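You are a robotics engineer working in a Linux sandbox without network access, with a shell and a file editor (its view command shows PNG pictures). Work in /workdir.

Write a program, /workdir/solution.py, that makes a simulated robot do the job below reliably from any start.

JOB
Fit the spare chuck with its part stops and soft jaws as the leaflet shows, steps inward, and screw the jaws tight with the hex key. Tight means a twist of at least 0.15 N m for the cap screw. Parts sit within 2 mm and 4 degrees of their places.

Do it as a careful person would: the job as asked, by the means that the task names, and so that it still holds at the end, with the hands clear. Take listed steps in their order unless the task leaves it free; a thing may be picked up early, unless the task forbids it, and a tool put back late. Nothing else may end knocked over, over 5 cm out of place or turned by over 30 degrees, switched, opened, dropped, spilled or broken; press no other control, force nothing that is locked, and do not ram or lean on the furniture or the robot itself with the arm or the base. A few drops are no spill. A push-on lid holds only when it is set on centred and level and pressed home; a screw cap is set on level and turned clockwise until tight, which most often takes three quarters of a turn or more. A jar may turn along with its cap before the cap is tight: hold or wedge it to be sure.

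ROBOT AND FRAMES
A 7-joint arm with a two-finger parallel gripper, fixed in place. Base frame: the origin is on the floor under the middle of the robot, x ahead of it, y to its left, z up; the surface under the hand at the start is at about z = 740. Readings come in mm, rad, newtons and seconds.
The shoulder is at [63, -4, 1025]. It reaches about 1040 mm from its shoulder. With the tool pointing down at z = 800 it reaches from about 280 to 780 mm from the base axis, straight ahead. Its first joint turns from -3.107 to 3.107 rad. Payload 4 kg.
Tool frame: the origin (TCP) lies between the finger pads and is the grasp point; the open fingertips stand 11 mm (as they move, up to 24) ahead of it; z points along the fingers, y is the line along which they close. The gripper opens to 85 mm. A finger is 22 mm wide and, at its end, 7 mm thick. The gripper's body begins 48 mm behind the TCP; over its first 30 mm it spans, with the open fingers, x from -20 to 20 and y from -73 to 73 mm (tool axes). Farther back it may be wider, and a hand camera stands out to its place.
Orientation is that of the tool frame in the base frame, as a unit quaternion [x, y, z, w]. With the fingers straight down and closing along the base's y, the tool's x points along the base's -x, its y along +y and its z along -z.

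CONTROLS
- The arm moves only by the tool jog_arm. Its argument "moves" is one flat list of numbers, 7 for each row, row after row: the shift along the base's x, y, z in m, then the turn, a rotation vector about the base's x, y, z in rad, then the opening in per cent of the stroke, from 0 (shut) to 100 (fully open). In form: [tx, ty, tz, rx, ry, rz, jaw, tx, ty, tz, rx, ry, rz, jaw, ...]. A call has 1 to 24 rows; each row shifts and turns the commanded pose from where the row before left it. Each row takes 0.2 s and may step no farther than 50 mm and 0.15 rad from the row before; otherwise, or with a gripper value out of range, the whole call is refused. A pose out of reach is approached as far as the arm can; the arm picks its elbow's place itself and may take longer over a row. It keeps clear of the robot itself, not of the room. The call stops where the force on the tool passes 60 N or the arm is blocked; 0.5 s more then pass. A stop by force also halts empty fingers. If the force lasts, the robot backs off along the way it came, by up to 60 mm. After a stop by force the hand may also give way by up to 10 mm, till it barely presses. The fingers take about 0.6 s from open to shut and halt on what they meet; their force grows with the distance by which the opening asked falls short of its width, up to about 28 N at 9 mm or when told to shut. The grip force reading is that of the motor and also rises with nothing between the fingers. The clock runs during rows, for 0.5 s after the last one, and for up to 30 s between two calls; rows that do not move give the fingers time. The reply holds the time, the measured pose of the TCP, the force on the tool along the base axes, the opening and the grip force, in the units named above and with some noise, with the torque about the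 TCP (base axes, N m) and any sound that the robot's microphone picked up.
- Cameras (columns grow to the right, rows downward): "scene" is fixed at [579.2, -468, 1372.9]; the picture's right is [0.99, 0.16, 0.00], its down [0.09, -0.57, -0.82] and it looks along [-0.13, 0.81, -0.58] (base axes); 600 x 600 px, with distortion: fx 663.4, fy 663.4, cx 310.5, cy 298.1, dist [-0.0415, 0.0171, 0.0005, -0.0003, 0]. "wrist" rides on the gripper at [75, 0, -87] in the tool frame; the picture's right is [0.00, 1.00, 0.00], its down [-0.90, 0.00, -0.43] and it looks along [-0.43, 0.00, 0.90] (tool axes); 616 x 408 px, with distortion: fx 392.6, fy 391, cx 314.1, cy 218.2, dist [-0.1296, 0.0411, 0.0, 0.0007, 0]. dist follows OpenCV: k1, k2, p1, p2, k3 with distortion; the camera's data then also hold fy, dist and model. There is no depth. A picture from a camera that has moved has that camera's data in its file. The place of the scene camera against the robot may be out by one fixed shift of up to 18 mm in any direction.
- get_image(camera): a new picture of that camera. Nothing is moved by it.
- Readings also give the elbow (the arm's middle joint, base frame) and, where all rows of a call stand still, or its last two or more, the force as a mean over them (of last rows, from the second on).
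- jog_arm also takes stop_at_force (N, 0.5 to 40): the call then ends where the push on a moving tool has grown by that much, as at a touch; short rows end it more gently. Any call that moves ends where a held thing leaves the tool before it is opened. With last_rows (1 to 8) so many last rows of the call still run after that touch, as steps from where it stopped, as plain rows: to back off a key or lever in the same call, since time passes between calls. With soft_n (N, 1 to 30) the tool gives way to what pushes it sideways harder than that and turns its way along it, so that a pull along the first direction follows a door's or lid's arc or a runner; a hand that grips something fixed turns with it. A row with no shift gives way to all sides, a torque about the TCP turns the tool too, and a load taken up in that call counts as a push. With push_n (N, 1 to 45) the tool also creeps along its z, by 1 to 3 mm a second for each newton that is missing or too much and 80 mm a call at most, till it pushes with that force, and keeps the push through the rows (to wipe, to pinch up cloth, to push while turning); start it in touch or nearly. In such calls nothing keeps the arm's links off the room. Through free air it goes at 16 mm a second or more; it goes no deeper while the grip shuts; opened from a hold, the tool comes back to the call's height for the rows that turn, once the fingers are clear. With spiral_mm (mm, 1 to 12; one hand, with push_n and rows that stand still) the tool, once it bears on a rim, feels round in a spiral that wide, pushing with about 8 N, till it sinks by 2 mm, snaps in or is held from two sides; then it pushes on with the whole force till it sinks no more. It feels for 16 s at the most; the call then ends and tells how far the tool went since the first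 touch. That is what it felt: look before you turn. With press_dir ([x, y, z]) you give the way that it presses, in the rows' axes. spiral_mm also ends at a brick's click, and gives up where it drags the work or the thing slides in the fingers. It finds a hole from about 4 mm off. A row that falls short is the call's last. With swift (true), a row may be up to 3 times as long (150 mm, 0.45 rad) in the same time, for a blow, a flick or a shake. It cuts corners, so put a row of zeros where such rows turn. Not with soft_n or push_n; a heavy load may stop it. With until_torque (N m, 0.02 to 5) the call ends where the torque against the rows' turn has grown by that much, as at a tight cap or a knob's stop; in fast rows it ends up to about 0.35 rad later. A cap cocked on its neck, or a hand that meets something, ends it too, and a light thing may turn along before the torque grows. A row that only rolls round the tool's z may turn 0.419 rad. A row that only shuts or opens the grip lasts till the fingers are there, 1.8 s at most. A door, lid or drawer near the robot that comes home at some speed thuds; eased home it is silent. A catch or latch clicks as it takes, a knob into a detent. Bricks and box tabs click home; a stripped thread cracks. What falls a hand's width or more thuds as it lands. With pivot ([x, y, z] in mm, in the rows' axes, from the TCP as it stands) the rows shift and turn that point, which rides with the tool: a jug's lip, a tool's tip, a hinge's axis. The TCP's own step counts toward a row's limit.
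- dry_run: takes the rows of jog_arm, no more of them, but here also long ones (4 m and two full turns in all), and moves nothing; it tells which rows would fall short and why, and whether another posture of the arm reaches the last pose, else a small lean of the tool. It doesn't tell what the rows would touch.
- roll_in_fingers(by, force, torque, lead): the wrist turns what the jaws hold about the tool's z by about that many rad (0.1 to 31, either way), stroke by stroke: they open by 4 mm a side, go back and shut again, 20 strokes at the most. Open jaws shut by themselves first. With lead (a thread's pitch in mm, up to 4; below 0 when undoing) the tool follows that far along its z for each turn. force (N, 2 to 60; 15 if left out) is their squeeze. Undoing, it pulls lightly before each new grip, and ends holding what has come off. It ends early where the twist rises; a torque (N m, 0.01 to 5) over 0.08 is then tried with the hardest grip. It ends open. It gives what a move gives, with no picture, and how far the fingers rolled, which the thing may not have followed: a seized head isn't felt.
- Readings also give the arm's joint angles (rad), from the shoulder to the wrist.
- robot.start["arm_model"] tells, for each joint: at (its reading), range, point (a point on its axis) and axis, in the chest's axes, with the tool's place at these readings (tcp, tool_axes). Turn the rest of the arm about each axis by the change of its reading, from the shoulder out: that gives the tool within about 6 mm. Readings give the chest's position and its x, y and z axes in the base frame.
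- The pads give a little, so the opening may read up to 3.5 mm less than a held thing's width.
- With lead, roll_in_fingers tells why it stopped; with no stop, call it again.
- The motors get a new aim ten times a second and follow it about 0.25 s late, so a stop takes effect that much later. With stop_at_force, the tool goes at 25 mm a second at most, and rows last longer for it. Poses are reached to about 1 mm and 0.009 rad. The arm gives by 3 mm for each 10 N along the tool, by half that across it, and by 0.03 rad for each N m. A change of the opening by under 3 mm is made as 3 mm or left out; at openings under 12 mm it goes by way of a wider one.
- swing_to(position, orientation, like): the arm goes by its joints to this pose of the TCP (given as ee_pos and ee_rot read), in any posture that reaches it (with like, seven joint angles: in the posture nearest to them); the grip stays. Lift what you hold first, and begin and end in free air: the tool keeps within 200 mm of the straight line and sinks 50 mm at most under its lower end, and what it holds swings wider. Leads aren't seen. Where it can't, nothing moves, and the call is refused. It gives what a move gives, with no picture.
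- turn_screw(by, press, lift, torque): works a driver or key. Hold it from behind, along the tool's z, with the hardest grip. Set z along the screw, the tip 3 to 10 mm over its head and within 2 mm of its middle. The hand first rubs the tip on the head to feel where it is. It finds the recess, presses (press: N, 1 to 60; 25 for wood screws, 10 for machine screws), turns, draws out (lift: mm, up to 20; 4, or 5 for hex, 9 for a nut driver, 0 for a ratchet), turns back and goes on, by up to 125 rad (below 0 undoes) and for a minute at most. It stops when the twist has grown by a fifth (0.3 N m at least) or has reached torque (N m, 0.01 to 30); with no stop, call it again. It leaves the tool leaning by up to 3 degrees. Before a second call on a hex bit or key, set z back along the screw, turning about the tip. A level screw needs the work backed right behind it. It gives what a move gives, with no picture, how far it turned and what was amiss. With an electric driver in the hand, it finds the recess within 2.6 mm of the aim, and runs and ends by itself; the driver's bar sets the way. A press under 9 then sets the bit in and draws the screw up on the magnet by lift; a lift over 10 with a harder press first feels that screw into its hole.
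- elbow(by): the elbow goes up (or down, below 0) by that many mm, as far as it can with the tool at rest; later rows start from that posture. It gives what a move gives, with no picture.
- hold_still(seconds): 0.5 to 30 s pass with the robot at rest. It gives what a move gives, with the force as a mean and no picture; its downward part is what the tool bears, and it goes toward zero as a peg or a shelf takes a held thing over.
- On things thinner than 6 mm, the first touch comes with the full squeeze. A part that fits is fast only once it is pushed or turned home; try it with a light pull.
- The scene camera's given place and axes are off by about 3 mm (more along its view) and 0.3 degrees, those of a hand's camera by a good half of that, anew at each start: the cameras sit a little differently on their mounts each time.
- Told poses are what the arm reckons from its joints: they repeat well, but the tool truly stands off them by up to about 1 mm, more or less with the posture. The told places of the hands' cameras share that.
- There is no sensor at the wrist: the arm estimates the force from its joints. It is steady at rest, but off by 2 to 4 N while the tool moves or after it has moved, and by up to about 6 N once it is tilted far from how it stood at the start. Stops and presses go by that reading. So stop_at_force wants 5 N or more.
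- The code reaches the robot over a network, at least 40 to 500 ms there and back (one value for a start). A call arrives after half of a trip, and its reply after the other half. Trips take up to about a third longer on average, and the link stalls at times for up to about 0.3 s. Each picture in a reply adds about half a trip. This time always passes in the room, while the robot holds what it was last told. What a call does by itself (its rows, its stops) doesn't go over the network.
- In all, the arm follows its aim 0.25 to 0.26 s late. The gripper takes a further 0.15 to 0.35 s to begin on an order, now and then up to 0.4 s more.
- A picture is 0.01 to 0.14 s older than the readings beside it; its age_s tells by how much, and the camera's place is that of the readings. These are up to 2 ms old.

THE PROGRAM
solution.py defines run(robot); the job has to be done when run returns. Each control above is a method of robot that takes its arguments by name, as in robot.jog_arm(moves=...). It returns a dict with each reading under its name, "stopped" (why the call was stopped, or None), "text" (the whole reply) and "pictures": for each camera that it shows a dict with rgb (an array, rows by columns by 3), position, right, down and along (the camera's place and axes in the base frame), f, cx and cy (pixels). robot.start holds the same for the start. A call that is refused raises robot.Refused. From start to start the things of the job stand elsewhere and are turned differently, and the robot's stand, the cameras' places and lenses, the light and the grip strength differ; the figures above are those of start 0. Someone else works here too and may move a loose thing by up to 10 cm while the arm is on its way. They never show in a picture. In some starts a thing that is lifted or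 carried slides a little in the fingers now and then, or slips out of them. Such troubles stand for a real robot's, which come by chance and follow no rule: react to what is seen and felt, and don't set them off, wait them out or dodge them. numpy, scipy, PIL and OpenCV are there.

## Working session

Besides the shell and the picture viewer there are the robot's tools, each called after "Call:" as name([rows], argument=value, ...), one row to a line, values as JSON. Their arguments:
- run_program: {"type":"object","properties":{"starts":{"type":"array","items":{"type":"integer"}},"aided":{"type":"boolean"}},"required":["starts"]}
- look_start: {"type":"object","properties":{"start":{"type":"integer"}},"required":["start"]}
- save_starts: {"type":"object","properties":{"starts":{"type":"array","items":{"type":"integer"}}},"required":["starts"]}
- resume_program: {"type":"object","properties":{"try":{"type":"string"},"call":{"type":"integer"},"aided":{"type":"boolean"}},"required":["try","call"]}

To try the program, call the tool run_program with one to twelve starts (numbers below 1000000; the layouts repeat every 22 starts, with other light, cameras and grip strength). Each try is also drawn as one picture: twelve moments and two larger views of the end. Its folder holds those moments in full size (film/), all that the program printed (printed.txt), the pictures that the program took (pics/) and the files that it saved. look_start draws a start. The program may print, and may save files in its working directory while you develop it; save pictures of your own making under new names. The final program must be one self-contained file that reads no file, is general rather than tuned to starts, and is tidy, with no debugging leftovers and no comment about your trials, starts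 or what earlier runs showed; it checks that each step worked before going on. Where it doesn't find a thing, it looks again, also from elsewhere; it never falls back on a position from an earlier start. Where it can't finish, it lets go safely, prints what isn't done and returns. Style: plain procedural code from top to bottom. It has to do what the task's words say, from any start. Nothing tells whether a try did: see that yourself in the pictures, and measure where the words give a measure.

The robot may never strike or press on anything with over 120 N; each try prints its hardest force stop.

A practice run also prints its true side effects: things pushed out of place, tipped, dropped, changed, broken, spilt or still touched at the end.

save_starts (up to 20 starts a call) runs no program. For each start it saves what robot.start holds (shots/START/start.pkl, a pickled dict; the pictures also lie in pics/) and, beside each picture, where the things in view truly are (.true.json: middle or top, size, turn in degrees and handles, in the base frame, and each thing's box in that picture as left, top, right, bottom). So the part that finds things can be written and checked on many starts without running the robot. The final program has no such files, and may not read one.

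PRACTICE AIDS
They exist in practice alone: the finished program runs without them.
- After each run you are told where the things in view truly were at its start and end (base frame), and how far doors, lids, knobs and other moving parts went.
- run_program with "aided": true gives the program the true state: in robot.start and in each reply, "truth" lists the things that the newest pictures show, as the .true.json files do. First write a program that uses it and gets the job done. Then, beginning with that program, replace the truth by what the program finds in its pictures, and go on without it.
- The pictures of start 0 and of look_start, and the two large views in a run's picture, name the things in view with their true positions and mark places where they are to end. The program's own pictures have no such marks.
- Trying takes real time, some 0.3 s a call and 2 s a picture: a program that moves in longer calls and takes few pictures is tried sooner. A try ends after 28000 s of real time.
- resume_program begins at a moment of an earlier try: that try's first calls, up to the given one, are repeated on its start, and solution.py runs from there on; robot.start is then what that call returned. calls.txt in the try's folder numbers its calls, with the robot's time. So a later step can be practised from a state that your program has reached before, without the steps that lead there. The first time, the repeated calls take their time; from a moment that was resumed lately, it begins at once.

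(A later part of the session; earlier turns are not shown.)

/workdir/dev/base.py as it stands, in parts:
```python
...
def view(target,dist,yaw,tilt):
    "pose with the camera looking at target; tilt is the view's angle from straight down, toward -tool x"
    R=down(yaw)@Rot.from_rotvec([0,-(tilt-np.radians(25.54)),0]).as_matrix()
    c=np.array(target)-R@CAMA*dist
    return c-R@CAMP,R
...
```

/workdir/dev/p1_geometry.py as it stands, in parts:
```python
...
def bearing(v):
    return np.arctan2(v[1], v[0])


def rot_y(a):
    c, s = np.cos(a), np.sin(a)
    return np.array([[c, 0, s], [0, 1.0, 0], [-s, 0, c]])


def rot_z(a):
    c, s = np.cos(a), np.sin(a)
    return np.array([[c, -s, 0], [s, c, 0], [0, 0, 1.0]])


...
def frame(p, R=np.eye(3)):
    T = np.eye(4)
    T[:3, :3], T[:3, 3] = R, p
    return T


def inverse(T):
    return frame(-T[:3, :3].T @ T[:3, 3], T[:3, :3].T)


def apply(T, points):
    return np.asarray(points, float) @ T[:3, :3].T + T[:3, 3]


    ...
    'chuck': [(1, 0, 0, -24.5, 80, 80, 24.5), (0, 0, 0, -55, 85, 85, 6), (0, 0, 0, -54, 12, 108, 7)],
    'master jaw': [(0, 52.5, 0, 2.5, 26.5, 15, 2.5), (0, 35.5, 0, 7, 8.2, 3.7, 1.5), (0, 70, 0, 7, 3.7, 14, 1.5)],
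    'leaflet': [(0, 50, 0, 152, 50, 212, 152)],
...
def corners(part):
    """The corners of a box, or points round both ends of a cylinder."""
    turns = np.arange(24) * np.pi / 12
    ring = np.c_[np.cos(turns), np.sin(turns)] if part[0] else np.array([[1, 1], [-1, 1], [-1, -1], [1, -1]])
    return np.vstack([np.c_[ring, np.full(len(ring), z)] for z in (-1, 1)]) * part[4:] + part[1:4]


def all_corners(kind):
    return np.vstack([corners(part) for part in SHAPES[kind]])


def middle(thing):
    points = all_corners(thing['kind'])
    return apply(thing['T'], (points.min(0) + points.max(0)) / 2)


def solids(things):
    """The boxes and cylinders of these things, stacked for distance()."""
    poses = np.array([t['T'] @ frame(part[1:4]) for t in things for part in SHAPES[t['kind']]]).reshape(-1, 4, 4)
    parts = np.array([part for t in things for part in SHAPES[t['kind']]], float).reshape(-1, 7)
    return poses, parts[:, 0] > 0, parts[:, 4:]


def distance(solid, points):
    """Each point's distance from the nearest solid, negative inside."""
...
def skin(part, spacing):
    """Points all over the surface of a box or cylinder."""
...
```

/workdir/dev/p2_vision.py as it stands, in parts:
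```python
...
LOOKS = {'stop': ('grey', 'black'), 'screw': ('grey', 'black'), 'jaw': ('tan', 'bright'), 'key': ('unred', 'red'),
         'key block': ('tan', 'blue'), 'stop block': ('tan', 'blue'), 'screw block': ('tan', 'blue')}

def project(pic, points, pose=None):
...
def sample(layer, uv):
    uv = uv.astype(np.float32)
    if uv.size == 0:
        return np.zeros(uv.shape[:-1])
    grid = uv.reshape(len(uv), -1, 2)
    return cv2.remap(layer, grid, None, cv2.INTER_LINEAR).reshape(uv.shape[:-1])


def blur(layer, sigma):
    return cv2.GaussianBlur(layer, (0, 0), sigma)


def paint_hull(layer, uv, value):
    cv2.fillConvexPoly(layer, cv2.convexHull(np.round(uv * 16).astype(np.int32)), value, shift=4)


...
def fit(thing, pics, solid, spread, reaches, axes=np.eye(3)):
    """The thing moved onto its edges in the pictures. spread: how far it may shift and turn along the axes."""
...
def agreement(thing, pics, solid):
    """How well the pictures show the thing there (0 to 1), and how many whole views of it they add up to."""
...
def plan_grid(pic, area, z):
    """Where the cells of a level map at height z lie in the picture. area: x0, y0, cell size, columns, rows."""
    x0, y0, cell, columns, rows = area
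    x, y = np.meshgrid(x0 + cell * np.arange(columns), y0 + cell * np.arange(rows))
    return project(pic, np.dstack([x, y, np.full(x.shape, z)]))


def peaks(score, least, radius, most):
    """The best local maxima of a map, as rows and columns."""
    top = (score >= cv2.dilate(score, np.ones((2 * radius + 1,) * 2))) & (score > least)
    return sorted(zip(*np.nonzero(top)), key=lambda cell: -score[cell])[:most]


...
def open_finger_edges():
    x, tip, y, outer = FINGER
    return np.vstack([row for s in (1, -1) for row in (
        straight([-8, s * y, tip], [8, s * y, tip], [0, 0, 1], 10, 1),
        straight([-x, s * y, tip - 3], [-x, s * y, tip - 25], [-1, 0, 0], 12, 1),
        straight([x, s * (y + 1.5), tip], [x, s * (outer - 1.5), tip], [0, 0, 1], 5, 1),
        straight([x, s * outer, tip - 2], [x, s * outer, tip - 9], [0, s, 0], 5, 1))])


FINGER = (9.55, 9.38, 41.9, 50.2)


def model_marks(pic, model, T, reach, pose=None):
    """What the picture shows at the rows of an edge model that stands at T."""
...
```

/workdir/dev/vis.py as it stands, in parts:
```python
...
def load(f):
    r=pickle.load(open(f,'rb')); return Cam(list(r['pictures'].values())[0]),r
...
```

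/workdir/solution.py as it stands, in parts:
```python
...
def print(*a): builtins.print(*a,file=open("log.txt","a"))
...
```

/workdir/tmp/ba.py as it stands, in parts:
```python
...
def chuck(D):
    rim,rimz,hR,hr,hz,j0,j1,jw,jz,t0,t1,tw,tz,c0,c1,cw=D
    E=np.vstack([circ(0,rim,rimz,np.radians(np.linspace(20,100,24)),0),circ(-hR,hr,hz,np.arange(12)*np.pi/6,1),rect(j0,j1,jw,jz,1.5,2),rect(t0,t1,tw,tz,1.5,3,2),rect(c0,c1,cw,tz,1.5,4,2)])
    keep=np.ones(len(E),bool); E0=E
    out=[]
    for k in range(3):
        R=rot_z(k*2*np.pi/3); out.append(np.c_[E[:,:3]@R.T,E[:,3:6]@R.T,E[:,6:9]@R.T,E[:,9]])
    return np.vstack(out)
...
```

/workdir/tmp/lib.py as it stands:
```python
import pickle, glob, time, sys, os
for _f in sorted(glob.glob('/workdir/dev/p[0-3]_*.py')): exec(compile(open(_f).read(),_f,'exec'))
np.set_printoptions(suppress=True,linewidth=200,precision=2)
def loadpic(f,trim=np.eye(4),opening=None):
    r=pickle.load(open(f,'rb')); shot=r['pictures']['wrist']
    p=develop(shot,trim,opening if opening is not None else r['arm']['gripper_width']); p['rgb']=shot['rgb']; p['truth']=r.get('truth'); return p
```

```bash
cd /workdir; python - <<'E'
s=open('dev/p2_vision.py').read()
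s=s.replace("""    x, tip, y, outer = FINGER
""","""    x, tip, y, outer = 9.6, 9.6, 41.9, 50.2
""").replace("""FINGER = (9.55, 9.38, 41.9, 50.2)


""","")
open('dev/p2_vision.py','w').write(s)
E
cat > dev/p3_find.py <<'E'


# ---------------------------------------------------------------- finding the things on the table

LYING = {'stop': rot_y(np.pi / 2), 'screw': rot_y(np.radians(94.5)), 'key': rot_y(np.radians(93.5)) @ rot_z(np.pi / 2)}
ON_SIDE = rot([np.pi / 2, 0, 0])
# How each kind may rest: its turn, and the heights above the table of what it may rest on.
RESTS = {
    'key block': [(np.eye(3), [0])], 'stop block': [(np.eye(3), [0])], 'screw block': [(np.eye(3), [0])],
    'key': [(np.eye(3), [6])],
    'jaw': [(np.eye(3), [0, 12])],
    'stop': [(np.eye(3), [0, 9, 12]), (LYING['stop'], [0, 12])],
    'screw': [(np.eye(3), [0, 6, 12]), (LYING['screw'], [0, 12])],
}
COUNTS = {'key block': 1, 'stop block': 1, 'screw block': 1, 'key': 1, 'jaw': 3, 'stop': 3, 'screw': 3}


def resting(kind, turn, spot):
    """A thing turned so, with its middle over the spot and its lowest point at the spot's height."""
    points = all_corners(kind) @ turn.T
    centre = (points.min(0) + points.max(0)) / 2
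    return {'kind': kind, 'T': frame(spot - [centre[0], centre[1], points[:, 2].min()], turn)}


def area_round(points, margin, cell):
    low, high = np.min(points, 0)[:2] - margin, np.max(points, 0)[:2] + margin
    return (low[0], low[1], cell) + tuple(int(n) + 1 for n in (high - low) / cell)


def edge_field(layers, floor):
    """Edge directions as doubled angles (complex), with a length near 1 on any clear edge."""
    slopes = [cv2.Scharr(a, -1, 1, 0) / 32 + 1j * cv2.Scharr(a, -1, 0, 1) / 32 for a in layers]
    return sum(g * g for g in slopes) / (sum(np.abs(g) ** 2 for g in slopes) + floor ** 2)


def plan_maps(pics, area, z, filling, known):
    """Edges and filling of the level plane at height z as the pictures show them on average."""
    field, filled, count = 0, 0, 0
    for pic in pics:
        clear = pic['open'].copy()
        for thing in known:
            for part in SHAPES[thing['kind']]:
                points = apply(thing['T'], corners(part))
                if points[:, 2].max() > z + 2 and thing['kind'] != 'leaflet':
                    paint_hull(clear, project(pic, np.maximum(points, [-np.inf, -np.inf, z])), 0)
        uv = plan_grid(pic, area, z)
        seen = (sample(clear, uv) > 0.99).astype(np.float32)
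        field = field + seen * edge_field([sample(pic['shade'], uv), 1.3 * sample(pic['warm'], uv)], 0.05)
        filled, count = filled + seen * sample(pic[filling], uv), count + seen
    return field / np.maximum(count, 1.3), filled / np.maximum(count, 1.3)


def stencil(thing, cell, size):
    """A thing seen from straight above, on a small map centred on the origin."""
    mask = np.zeros((4 * size, 4 * size), np.float32)
    for part in SHAPES[thing['kind']]:
        paint_hull(mask, apply(thing['T'], corners(part))[:, :2] * 4 / cell + 2 * size - 0.5, 1)
    return cv2.resize(mask, (size, size), interpolation=cv2.INTER_AREA)


def guesses(kind, turn, floor, pics, area, known):
    """Poses at which the pictures show something with the top view of this kind, resting so."""
    x0, y0, cell = area[:3]
    points = apply(resting(kind, turn, floor * UP)['T'], all_corners(kind))
    lying = kind in LYING and abs(turn[2, 2]) < 0.5
    field, filled = plan_maps(pics, area, points[:, 2].mean() if lying else points[:, 2].max(), LOOKS[kind][1], known)
    size = 2 * int(np.hypot(*points[:, :2].T).max() / cell) + 7
    yaws = np.arange(36 if lying else 1 if kind in ('stop', 'screw') else 18) * np.pi / 18
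    scores = []
    for yaw in yaws:
        mask = stencil(resting(kind, rot_z(yaw) @ turn, floor * UP), cell, size)
        rim = edge_field([blur(mask, 0.7)], 0.3)
        edged = cv2.filter2D(field.real, -1, rim.real) + cv2.filter2D(field.imag, -1, rim.imag)
        scores.append(np.maximum(edged, 0) / np.abs(rim).sum() * cv2.filter2D(filled, -1, mask / mask.sum()))
    best, which = np.max(scores, 0), np.argmax(scores, 0)
    return [resting(kind, rot_z(yaws[which[j, i]] + flip) @ turn, np.array([x0 + i * cell, y0 + j * cell, floor]))
            for j, i in peaks(best, 0.13, int(8 / cell), 2 * COUNTS[kind] + 2)
            for flip in ([0, np.pi] if kind == 'jaw' else [0])]


def clash(thing, solid):
    """How deep a thing's middle parts reach into the solids."""
    points = np.vstack([skin(part, 8) for part in SHAPES[thing['kind']][-1:]])
    return -distance(solid, apply(thing['T'], points)).min()


def on_table(job, points, margin=0.0):
    return all(cv2.pointPolygonTest(job['table'], (float(p[0]), float(p[1])), True) > margin
               for p in np.reshape(points, (-1, 3)))


def find(job, pics, kinds, area, known, rests=RESTS):
    """The things of these kinds that the pictures show in the area, besides the known ones."""
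    solid = solids(known)
    seen = []
    for kind in kinds:
        for turn, floors in rests[kind]:
            for floor in floors:
                for thing in guesses(kind, turn, job['top'] + floor, pics, area, known):
                    if not on_table(job, middle(thing)) or clash(thing, solid) > 6:
                        continue
                    tilt = 0.08 if kind == 'key' else 0
                    thing = fit(thing, pics, solid, [4, 4, 0, tilt, tilt, 0.15], (6, 4, 3))
                    score, views = agreement(thing, pics, solid)
                    seen.append(dict(thing, score=score * min(1.0, 0.4 + 0.4 * views)))
    found = []
    for thing in sorted(seen, key=lambda t: -t['score']):
        count = sum(other['kind'] == thing['kind'] for other in known + found)
        if thing['score'] > 0.45 and count < COUNTS[thing['kind']] and clash(thing, solids(known + found)) < 2.5:
            found.append(thing)
    job['seen'] = job.get('seen', []) + seen
    return found


def table_outline(pics, chuck, top):
    """The outline of the wooden top that the chuck stands on, as far as the pictures show it."""
    area = x0, y0, cell, _, _ = area_round([chuck[:3, 3]], 800, 5.0)
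    grids = [(pic, plan_grid(pic, area, top)) for pic in pics]
    wood = sum(sample(pic['wood'] * pic['open'], uv) for pic, uv in grids)
    wood /= np.maximum(sum(sample(pic['open'], uv) for pic, uv in grids), 0.9)
    solid = cv2.morphologyEx((wood > 0.6).astype(np.uint8), cv2.MORPH_OPEN, np.ones((5, 5)))
    _, labels = cv2.connectedComponents(solid)
    middle_cell = int(800 / cell)
    near = labels[middle_cell - 40:middle_cell + 40, middle_cell - 40:middle_cell + 40]
    cells = np.argwhere(np.isin(labels, near[near > 0]))[:, ::-1]
    return cv2.convexHull((cells * cell + [x0, y0]).astype(np.float32))


def find_leaflet(pics, chuck, top):
    """The leaflet's board, leaning back from its lower edge behind the chuck, if that edge is in view."""
    area = x0, y0, cell, _, _ = area_round([chuck[:3, 3]], 600, 4.0)
    grids = [(pic, plan_grid(pic, area, top)) for pic in pics]
    wood = np.max([sample(pic['wood'] * pic['open'], uv) for pic, uv in grids], 0)
    board = np.max([sample(pic['open'], uv) for pic, uv in grids], 0) * (1 - 2 * wood)
    x, y = np.meshgrid(*[np.arange(-65, 66) * cell] * 2)
    columns, rows = np.meshgrid(np.arange(area[3]), np.arange(area[4]))
    depth = (x0 + columns * cell - chuck[0, 3]) * chuck[0, 0] + (y0 + rows * cell - chuck[1, 3]) * chuck[1, 0]
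    best, pose = 0.2, None
    for yaw in bearing(chuck[:3, 0]) + np.radians(np.arange(-30, 31, 2)):
        u, w = x * np.cos(yaw) + y * np.sin(yaw), np.abs(y * np.cos(yaw) - x * np.sin(yaw))
        band = ((np.abs(u) < 20) & (w < 240)) * np.where((u > 0) & (w < 210), 1.0, -1.0)
        score = np.minimum(*[cv2.filter2D(board, -1, band * side / side.sum()) for side in (band > 0, band < 0)])
        score = (score + cv2.filter2D(board, -1, band / np.abs(band).sum())) / 2 * (depth > 80) * (depth < 380)
        j, i = np.unravel_index(score.argmax(), score.shape)
        if score[j, i] > best:
            best, pose = score[j, i], frame([x0 + i * cell, y0 + j * cell, top], rot_z(yaw) @ rot_y(0.52))
    return [] if pose is None else [{'kind': 'leaflet', 'T': pose, 'score': best}]


def chuck_things(chuck):
    return [{'kind': 'chuck', 'T': chuck}] + [{'kind': 'master jaw', 'T': chuck @ third} for third in THIRDS]


def find_all(job, pics, known, points, margin):
    """All loose things within the margin of these points: the large ones first, as they hide the small ones."""
    found = []
    for kinds, cell in ((['key block', 'stop block', 'screw block'], 3.0), (['key', 'jaw'], 2.0), (['stop', 'screw'], 1.5)):
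        found += find(job, pics, kinds, area_round(points, margin, cell), known + found)
    return found
E
cat > tmp/t7.py <<'E'
exec(open('/workdir/tmp/lib.py').read())
cal=pickle.load(open('tmp/cal.pkl','rb'))
NAME={'part stop':'stop','cap screw':'screw','soft jaw':'jaw','hex key':'key'}
def draw(pic,things,col=(0,255,0)):
    im=cv2.resize(pic['rgb'][:,:,::-1],None,fx=2,fy=2,interpolation=cv2.INTER_CUBIC)
    for t in things:
        for part in SHAPES[t['kind']]:
            uv=project(pic,apply(t['T'],corners(part)))*2+0.5
            cv2.polylines(im,[cv2.convexHull(np.round(uv*16).astype(np.int32))],True,col,1,cv2.LINE_AA,4)
    return im
for s in [int(a) for a in sys.argv[1:]] or cal:
    t0=time.time(); C,trim=cal[s]
    pics=[loadpic(f,trim) for f in sorted(glob.glob(f'data/{s}/s?.pkl'))+[f'data/{s}/c0.pkl']]
    truth={}
    for f in glob.glob(f'data/{s}/*.pkl'):
        for t in pickle.load(open(f,'rb'))['truth']: truth[t['name'],round(t['centre'][0]/8),round(t['centre'][1]/8)]=t
    job={'top':C[2,3]-61}; job['table']=table_outline(pics,C,job['top'])
    known=chuck_things(C)+find_leaflet(pics,C,job['top'])
    found=find_all(job,pics,known,job['table'][:,0],0)
    print('==',s,round(time.time()-t0,1),'s',len(job['seen']),'cands')
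    L=[t for t in truth.values() if t['name']=='leaflet']
    if len(known)>4 and L: T=known[4]['T']; print('  leaflet',round(float(known[4]['score']),2),rot_z(-bearing(T[:3,0]))@(np.array(L[0]['centre'])-T[:3,3]),round(np.degrees(bearing(T[:3,0]))-90-L[0]['yaw'],1))
    else: print('  leaflet',len(known)>4,L[:1])
    used=set(); line=''
    for t in truth.values():
        k=NAME.get(t['name'],t['name'])
        if k not in COUNTS: continue
        c=[(np.linalg.norm(middle(f)-t['centre']),i) for i,f in enumerate(found) if f['kind']==k]
        if c and min(c)[0]<8:
            i=min(c)[1]; f=found[i]
            if i in used: continue
            used.add(i); dy=(np.degrees(bearing(f['T'][:3,0]))-t['yaw']); dy=(dy+180)%360-180 if k=='jaw' else (dy+45)%90-45
            line+=f" {k}:{f['score']:.2f}/{min(c)[0]:.1f}"+(f"/{dy:.0f}" if k not in('stop','screw') else '')
        else:
            b=[(f['score'],f['kind']) for f in job['seen'] if np.linalg.norm(middle(f)-t['centre'])<10]
            print('  MISSED',k,t['centre'],t['tilt'],apply(inverse(C),t['centre']),max(b,default=None))
    print(' ',line)
    for i,f in enumerate(found):
        if i not in used: print('  EXTRA',f['kind'],middle(f),round(f['score'],2))
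    gh=[f for f in job['seen'] if clash(f,solids(known+found))<2.5]
    print('  best ghosts',[(f['kind'],round(f['score'],2)) for f in sorted(gh,key=lambda f:-f['score'])[:3]])
    if len(sys.argv)==2:
        ims=[draw(p,known+found) for p in pics]; cv2.imwrite('tmp/a.png',cv2.resize(np.vstack([np.hstack(ims[i:i+2]) for i in range(0,6,2)]),None,fx=0.75,fy=0.75,interpolation=cv2.INTER_AREA))
E
python tmp/t7.py
```

```text
== 0 15.3 s 106 cands
  leaflet 0.42 [ 95.42  -3.73 132.53] -0.0
  MISSED stop [461.0, 181.0, 760.0] 0 [-155.64    2.11  -41.47] (np.float64(0.4300527577572554), 'screw')
  MISSED jaw [305.0, 325.0, 755.0] 0 [-164.14  214.24  -46.47] None
  MISSED screw [572.0, 44.0, 745.0] 85 [-174.01 -173.26  -56.47] None
  MISSED stop block [332.0, 403.0, 751.0] 0 [-89.9  250.31 -50.47] (0.19228262101668478, 'stop block')
  MISSED screw block [686.0, 50.0, 753.0] 0 [ -89.15 -249.62  -48.47] (0.49430129920591326, 'stop block')
   stop:0.85/1.0 jaw:0.89/0.7/-1 stop:0.97/1.1 jaw:0.92/0.9/0 screw:0.54/3.7 screw:0.73/3.7 key:0.77/7.0/-2 key block:0.62/1.0/0
  EXTRA stop block [685.8   48.11 751.47] 0.49
  EXTRA screw [430.8  302.29 767.97] 0.51
  best ghosts [('stop', 0.97), ('jaw', 0.92), ('jaw', 0.89)]
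== 1 11.6 s 59 cands
  leaflet 0.74 [ 93.86   2.43 133.06] 1.1
  MISSED stop [449.0, 71.0, 760.0] 0 [-192.11  182.57  -40.94] None
  MISSED jaw [528.0, 5.0, 755.0] 0 [-183.17   80.02  -45.94] None
  MISSED key [989.0, -23.0, 793.0] 0 [ 122.18 -266.49   -7.94] (np.float64(0.2947034988230947), 'key')
  MISSED screw block [827.0, -162.0, 753.0] 0 [ -90.62 -249.72  -47.94] (0.513881907705211, 'stop block')
  MISSED stop block [474.0, 191.0, 751.0] 0 [-89.42 249.5  -49.94] (0.22222095449907367, 'stop block')
   jaw:0.89/0.4/1 stop:0.89/1.2 jaw:0.91/0.6/-1 stop:0.78/0.9 screw:0.81/3.1 screw:0.64/3.8 screw:0.75/3.7 key block:0.50/1.8/1
  EXTRA stop block [ 828.17 -162.88  750.94] 0.51
  best ghosts [('jaw', 0.91), ('stop', 0.89), ('jaw', 0.89)]
== 2 15.0 s 99 cands
  leaflet 0.27 [ 94.02   4.4  133.29] 0.9
  MISSED stop block [544.0, -191.0, 751.0] 0 [-90.99 249.53 -49.71] (0.3959847560155467, 'stop block')
  MISSED screw block [191.0, -544.0, 753.0] 0 [ -90.21 -249.69  -47.71] (0.3352504678936875, 'stop block')
   stop:0.96/0.2 jaw:0.88/0.5/0 stop:0.97/0.5 jaw:0.83/0.9/0 stop:0.99/0.3 jaw:0.90/0.8/-0 screw:0.70/3.3 screw:0.87/0.4 screw:0.71/3.2 key:0.68/6.1/-0 key block:0.50/0.7/0
  best ghosts [('stop', 0.99), ('stop', 0.97), ('stop', 0.96)]
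== 3 14.8 s 95 cands
  leaflet 0.22 [ 120.83 -295.89  132.61] -7.0
  MISSED jaw [140.0, 398.0, 755.0] 0 [-179.43  132.1   -46.39] None
  MISSED screw block [474.0, 191.0, 753.0] 0 [ -89.86 -250.5   -48.39] (0.3176563005380546, 'stop block')
  MISSED stop block [120.0, 544.0, 751.0] 0 [-90.26 249.42 -50.39] (0.4157122651944355, 'stop block')
   stop:0.94/1.2 jaw:0.97/0.7/0 stop:0.95/1.4 jaw:0.96/0.7/-1 stop:0.98/1.2 screw:0.58/4.8 screw:0.75/4.0 screw:0.61/4.1 key:0.72/7.4/1 key block:0.50/0.7/-0
  best ghosts [('stop', 0.98), ('jaw', 0.97), ('jaw', 0.96)]
== 5 9.6 s 95 cands
  leaflet 0.21 [ 166.79 -303.6   132.93] -3.0
  MISSED stop [416.0, 528.0, 760.0] 0 [-194.24  328.38  -41.07] None
  MISSED screw block [524.0, 8.0, 753.0] 0 [ -86.22 -191.61  -48.07] (0.4919155823351169, 'stop block')
  MISSED stop block [520.0, 450.0, 751.0] 0 [-90.24 250.39 -50.07] (0.4104902066149708, 'stop block')
   jaw:0.88/0.4/0 stop:0.94/0.6 jaw:0.74/0.6/0 stop:0.97/0.6 jaw:0.91/0.3/-0 screw:0.66/3.8 screw:0.65/0.8 screw:0.81/3.4 key:0.73/8.0/-2 key block:0.48/0.9/-0
  EXTRA stop block [523.94   7.42 751.07] 0.49
  EXTRA stop [532.68 254.77 760.07] 0.51
  best ghosts [('stop', 0.97), ('stop', np.float64(0.94)), ('jaw', 0.91)]
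== 8 14.2 s 93 cands
  leaflet 0.23 [ 108.42 -796.46  133.73] -3.0
  MISSED jaw [264.0, 756.0, 755.0] 0 [161.67 397.09 -45.27] None
  MISSED key [649.0, 273.0, 793.0] 0 [  91.9  -216.62   -7.27] (0.7513191969322542, 'key')
  MISSED key block [649.0, 273.0, 763.0] 0 [  91.9  -216.62  -37.27] (0.3243183674403058, 'key block')
  MISSED screw block [544.0, 120.0, 753.0] 0 [ -90.56 -250.42  -47.27] (0.3450220514205125, 'stop block')
   stop:0.94/0.3 stop:0.94/0.6 jaw:0.82/0.8/-1 stop:0.74/1.2 jaw:0.89/0.8/1 screw:0.61/2.6 screw:0.57/3.2 screw:0.54/3.4 stop block:0.49/3.0/-0
  EXTRA key [655.92 277.1  792.77] 0.75
  best ghosts [('stop', 0.94), ('stop', 0.94), ('jaw', 0.89)]
== 10 14.9 s 104 cands
  leaflet 0.72 [ 95.26 -16.91 132.58] 0.0
  MISSED screw [269.0, 375.0, 745.0] 84 [-154.1   -25.25  -56.42] (0.5038986724161033, 'stop')
  MISSED key [546.0, 320.0, 793.0] 0 [   2.78 -260.08   -8.42] (0.30986713312720665, 'key')
  MISSED screw block [474.0, 262.0, 753.0] 0 [ -89.14 -250.14  -48.42] (0.38049582876876425, 'stop block')
  MISSED stop block [120.0, 615.0, 751.0] 0 [-89.64 249.79 -50.42] (0.28344784066735434, 'stop block')
   stop:0.79/1.1 jaw:0.91/0.8/-0 stop:0.85/1.2 jaw:0.88/1.6/1 stop:0.72/0.9 jaw:0.96/1.3/-1 screw:0.80/3.8 screw:0.64/3.9 key block:0.50/0.6/-0
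  EXTRA screw [240.46 425.03 767.92] 0.47
  best ghosts [('jaw', 0.96), ('jaw', 0.91), ('jaw', 0.88)]
== 11 9.1 s 104 cands
  leaflet 0.38 [111.2  261.44 133.15] 6.9
  MISSED stop block [570.0, 450.0, 751.0] 0 [-89.74 250.18 -49.85] (0.3833464727036068, 'stop block')
  MISSED screw block [570.0, -50.0, 753.0] 0 [ -89.22 -249.82  -47.85] (0.35244599481847133, 'stop block')
   stop:0.85/0.7 jaw:0.94/1.0/-1 stop:0.82/0.4 jaw:0.97/1.1/1 stop:0.86/1.0 jaw:0.93/0.8/-0 screw:0.68/3.0 screw:0.83/3.1 screw:0.80/3.0 key:0.66/5.4/1 key block:0.55/1.3/0
  best ghosts [('jaw', 0.97), ('jaw', 0.94), ('jaw', 0.93)]
== 13 9.4 s 105 cands
  leaflet 0.44 [ 95.46  -9.09 132.88] 0.9
  MISSED key block [746.0, -106.0, 763.0] 0 [  86.18 -255.43  -38.12] (0.42638568535758226, 'key block')
  MISSED stop block [570.0, 400.0, 751.0] 0 [-90.46 250.35 -50.12] (0.3127323532677625, 'stop block')
  MISSED screw block [570.0, -100.0, 753.0] 0 [ -89.83 -249.65  -48.12] (0.30467279728950825, 'stop block')
   stop:0.94/0.7 jaw:0.86/0.4/0 stop:0.96/1.1 jaw:0.87/0.4/1 stop:0.86/2.5 jaw:0.96/1.0/0 screw:0.76/3.5 screw:0.59/6.5 screw:0.64/3.6 key:0.71/5.5/2
  best ghosts [('jaw', 0.96), ('stop', np.float64(0.96)), ('stop', 0.94)]
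== 15 8.1 s 108 cands
  leaflet 0.46 [101.79  -5.26 133.13] -5.0
  MISSED screw block [550.0, 520.0, 753.0] 0 [ -89.91 -250.28  -47.87] (0.3807186490280688, 'stop block')
  MISSED stop block [50.0, 520.0, 751.0] 0 [-89.73 249.72 -49.87] (0.35148954536878696, 'stop block')
   stop:0.95/1.0 jaw:0.88/0.8/-1 stop:0.97/0.8 jaw:0.89/0.6/-0 stop:0.89/0.7 jaw:0.77/0.3/0 screw:0.95/3.4 screw:0.95/3.1 screw:0.85/3.2 key:0.78/3.2/-0 key block:0.65/0.3/0
  best ghosts [('stop', 0.97), ('stop', 0.95), ('screw', 0.95)]
== 17 14.7 s 98 cands
  leaflet 0.25 [124.31 -11.97 133.02] 10.9
  MISSED key block [664.0, 336.0, 763.0] 0 [  97.36 -231.81  -37.98] (0.36910002224596344, 'key block')
  MISSED stop block [191.0, 545.0, 751.0] 0 [-89.93 250.2  -49.98] (0.26175701390418976, 'stop block')
  MISSED screw block [544.0, 191.0, 753.0] 0 [ -90.   -249.73  -47.98] (0.22840279062600813, 'screw block')
   stop:0.99/0.5 jaw:0.97/0.7/0 stop:0.93/1.0 jaw:0.94/0.6/-0 stop:0.74/0.8 jaw:0.63/0.2/-0 screw:0.54/4.6 screw:0.54/3.3 screw:0.80/3.3 key:0.73/6.4/2
  best ghosts [('stop', 0.99), ('jaw', 0.97), ('jaw', 0.94)]
== 18 9.3 s 107 cands
  leaflet 0.73 [ 93.58   8.37 131.72] -0.9
  MISSED stop [829.0, 400.0, 760.0] 0 [169.39 248.68 -42.28] None
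  MISSED stop [472.0, 497.0, 760.0] 0 [-187.43  346.34  -42.28] None
  MISSED stop block [570.0, 400.0, 751.0] 0 [-89.61 249.16 -51.28] (0.2954159146159456, 'stop block')
  MISSED screw block [570.0, -100.0, 753.0] 0 [ -90.53 -250.84  -49.28] (0.43140589923680644, 'stop block')
   jaw:0.94/1.6/1 stop:0.96/2.2 jaw:0.80/1.5/-0 jaw:0.88/1.6/-0 screw:0.58/5.2 screw:0.61/5.3 screw:0.71/4.8 key:0.54/4.4/-0 key block:0.74/1.7/-0
  EXTRA stop [736.61  99.95 761.28] 0.46
  best ghosts [('stop', 0.96), ('jaw', 0.94), ('jaw', 0.88)]
```

```bash
cd /workdir; ls; ls dev tmp data runs; wc -l dev/*.py; cat dev/p0_head.py dev/p1_geometry.py
```

```text
data
dev
pics
runs
shots
solution.py
start0
tmp
data:
0
1
10
11
13
15
17
18
2
3
5
8

dev:
base.py
kin0.py
p0_head.py
p1_geometry.py
p2_vision.py
p3_find.py
vis.py

runs:
002_start1
004_start0
005_start0
006_start0
007_start13
007_start2
008_start0
008_start1
008_start10
008_start11
008_start15
008_start17
008_start18
008_start3
008_start5
008_start8
009_start22
010_start22
011_start22
012_start22
013_start22

tmp:
a.png
b.png
ba.pkl
ba.py
c.png
cal.pkl
col.py
lib.py
m_scene0.png
m_scene1.png
m_scene2.png
m_scene3.png
m_wrist0.png
m_wrist1.png
m_wrist2.png
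m_wrist3.png
mont.py
show.py
t1.py
t2.py
t3.py
t4.py
t5.py
t6.py
t7.py
   56 dev/base.py
   27 dev/kin0.py
    9 dev/p0_head.py
  176 dev/p1_geometry.py
  302 dev/p2_vision.py
  159 dev/p3_find.py
   31 dev/vis.py
  760 total
"""Fit the spare chuck: part stops, soft jaws (steps inward), cap screws, then tighten with the hex key.

Lengths are in mm and angles in rad. A pose is a 4 x 4 matrix in the base frame. A thing is a dict
with its kind and its pose T. The dict `job` carries the robot and all that is known of the table.
"""
import cv2
import numpy as np
from scipy.spatial.transform import Rotation


# ---------------------------------------------------------------- geometry

UP = np.array([0.0, 0.0, 1.0])
FLAT = np.array([1.0, 1.0, 0.0])


def unit(v):
    return v / np.maximum(np.linalg.norm(v, axis=-1, keepdims=True), 1e-9)


def wrap(a):
    return (a + np.pi) % (2 * np.pi) - np.pi


def ramp(x, low, high):
    return np.clip((x - low) / (high - low), 0, 1)


def heading(a):
    return np.array([np.cos(a), np.sin(a), 0.0])


def bearing(v):
    return np.arctan2(v[1], v[0])


def rot_y(a):
    c, s = np.cos(a), np.sin(a)
    return np.array([[c, 0, s], [0, 1.0, 0], [-s, 0, c]])


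def rot_z(a):
    c, s = np.cos(a), np.sin(a)
    return np.array([[c, -s, 0], [s, c, 0], [0, 0, 1.0]])


def rot(vector):
    return cv2.Rodrigues(np.array(vector, float))[0]


def rot_vector(R):
    return Rotation.from_matrix(R).as_rotvec()


def frame(p, R=np.eye(3)):
    T = np.eye(4)
    T[:3, :3], T[:3, 3] = R, p
    return T


def inverse(T):
    return frame(-T[:3, :3].T @ T[:3, 3], T[:3, :3].T)


def apply(T, points):
    return np.asarray(points, float) @ T[:3, :3].T + T[:3, 3]


def shifted(T, by):
    return frame(T[:3, 3] + by, T[:3, :3])


def backed(T, by):
    return shifted(T, -by * T[:3, 2])


def apart(a, b):
    """The level distance between two poses."""
    return np.linalg.norm(a[:2, 3] - b[:2, 3])


def hand_axes(yaw, lean=0.0):
    """The tool pointing down with its x along yaw, its tip then swung toward that way by lean."""
    return rot_z(yaw) @ np.diag([1.0, -1.0, -1.0]) @ rot_y(lean)


def adjust(misses, spread, noise, start=0.0):
    """Robust least squares for small corrections that are expected within spread of zero."""
    spread = np.array(spread, float)
    x = start / spread
    slope = (np.array([misses(x * spread + step) for step in 0.01 * np.diag(spread)]) - misses(x * spread)).T * 100
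    for _ in range(4):
        miss = misses(x * spread)
        weight = 0.15 / (noise ** 2 + miss ** 2)
        x -= np.linalg.solve(slope.T @ (weight[:, None] * slope) + np.eye(len(x)), slope.T @ (weight * miss) + x)
    return x * spread


# ---------------------------------------------------------------- shapes

# Boxes and upright cylinders: (is round, middle x y z, half size x y z). Stops, screws and the key
# have their origin at the tip, a jaw has its step toward -x, the chuck its origin on its face.
SHAPES = {
    'stop': [(1, 0, 0, 6.5, 4.9, 4.9, 6.5), (1, 0, 0, 27, 8, 8, 14)],
    'screw': [(1, 0, 0, 17.5, 4, 4, 17.5), (1, 0, 0, 39, 6.5, 6.5, 4)],
    'jaw': [(0, -21.5, 0, 10, 6.5, 13, 10), (0, 6.5, 0, 15, 21.5, 13, 15)],
    'key': [(1, 0, 0, 39.5, 3.2, 3.2, 39.5), (0, 0, 0, 87, 35, 8, 8)],
    'key block': [(0, 0, 0, 23, 36, 36, 23)],
    'stop block': [(0, 0, 0, 11, 66, 20, 11)],
    'screw block': [(0, 0, 0, 13, 66, 20, 13)],
    'chuck': [(1, 0, 0, -24.5, 80, 80, 24.5), (0, 0, 0, -55, 85, 85, 6), (0, 0, 0, -54, 12, 108, 7)],
    'master jaw': [(0, 52.5, 0, 2.5, 26.5, 15, 2.5), (0, 35.5, 0, 7, 8.2, 3.7, 1.5), (0, 70, 0, 7, 3.7, 14, 1.5)],
    'leaflet': [(0, 50, 0, 152, 50, 212, 152)],
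}
CHUCK_HEIGHT = 61.0
THIRDS = [frame([0, 0, 0], rot_z(k * 2 * np.pi / 3)) for k in range(3)]


def corners(part):
    """The corners of a box, or points round both ends of a cylinder."""
    turns = np.arange(24) * np.pi / 12
    ring = np.c_[np.cos(turns), np.sin(turns)] if part[0] else np.array([[1, 1], [-1, 1], [-1, -1], [1, -1]])
    return np.vstack([np.c_[ring, np.full(len(ring), z)] for z in (-1, 1)]) * part[4:] + part[1:4]


def all_corners(kind):
    return np.vstack([corners(part) for part in SHAPES[kind]])


def middle(thing):
    points = all_corners(thing['kind'])
    return apply(thing['T'], (points.min(0) + points.max(0)) / 2)


def solids(things):
    """The boxes and cylinders of these things, stacked for distance()."""
    poses = np.array([t['T'] @ frame(part[1:4]) for t in things for part in SHAPES[t['kind']]]).reshape(-1, 4, 4)
    parts = np.array([part for t in things for part in SHAPES[t['kind']]], float).reshape(-1, 7)
    return poses, parts[:, 0] > 0, parts[:, 4:]


def distance(solid, points):
    """Each point's distance from the nearest solid, negative inside."""
    poses, is_round, half = solid
    gap = np.maximum(points.min(0) - poses[:, :3, 3], poses[:, :3, 3] - points.max(0)).max(1)
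    near = gap < np.linalg.norm(half, axis=1) + 40
    poses, is_round, half = poses[near], is_round[near], half[near]
    local = np.abs((points - poses[:, None, :3, 3]) @ poses[:, :3, :3])
    local[is_round, :, 0] = np.hypot(local[is_round, :, 0], local[is_round, :, 1])
    local[is_round, :, 1] = 0
    over = local - half[:, None]
    signed = np.linalg.norm(np.maximum(over, 0), axis=2) + np.minimum(over.max(2), 0)
    return signed.min(0, initial=40.0)


def skin(part, spacing):
    """Points all over the surface of a box or cylinder."""
    half = np.array(part[4:], float)
    grid = np.meshgrid(*[np.linspace(-1, 1, int(2 * h / spacing) + 2) for h in half])
    points = np.stack(grid, -1).reshape(-1, 3)
    points = points[np.abs(points).max(1) > 0.999]
    if part[0]:
        points[:, :2] = unit(points[:, :2]) * np.abs(points[:, :2]).max(1, keepdims=True)
    return points * half + part[1:4]


def finger_tip(opening):
    """How far the fingertips stand ahead of the TCP."""
    return np.sqrt(57.15 ** 2 - (opening / 2 - 5.8) ** 2) - 32.85


def finger_parts(opening):
    """The fingers and their links as boxes in the tool frame."""
    y, tip = opening / 2, finger_tip(opening)
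    link = min(y + 33, 73)
    parts = []
    for side in (1, -1):
        parts += [(0, 0, side * (y + 3.8), tip - 19, 11, 3.8, 19),
                  (0, 0, side * (y + 11), tip - 24, 9, 3.5, 15),
                  (0, 0, side * (y + link + 5) / 2, (tip - 34 - 70) / 2, 19, (link - y - 5) / 2, (tip + 36) / 2)]
    return parts


HAND_BODY = [(0, 0, 0, -68, 20, 46, 20), (1, 0, 0, -115, 41, 41, 35), (1, 0, 0, -255, 48, 48, 105),
             (0, -43, 0, -97, 11, 16, 23), (0, 79, 0, -94, 19, 14, 16), (0, 50, 0, -145, 32, 48, 35)]
```

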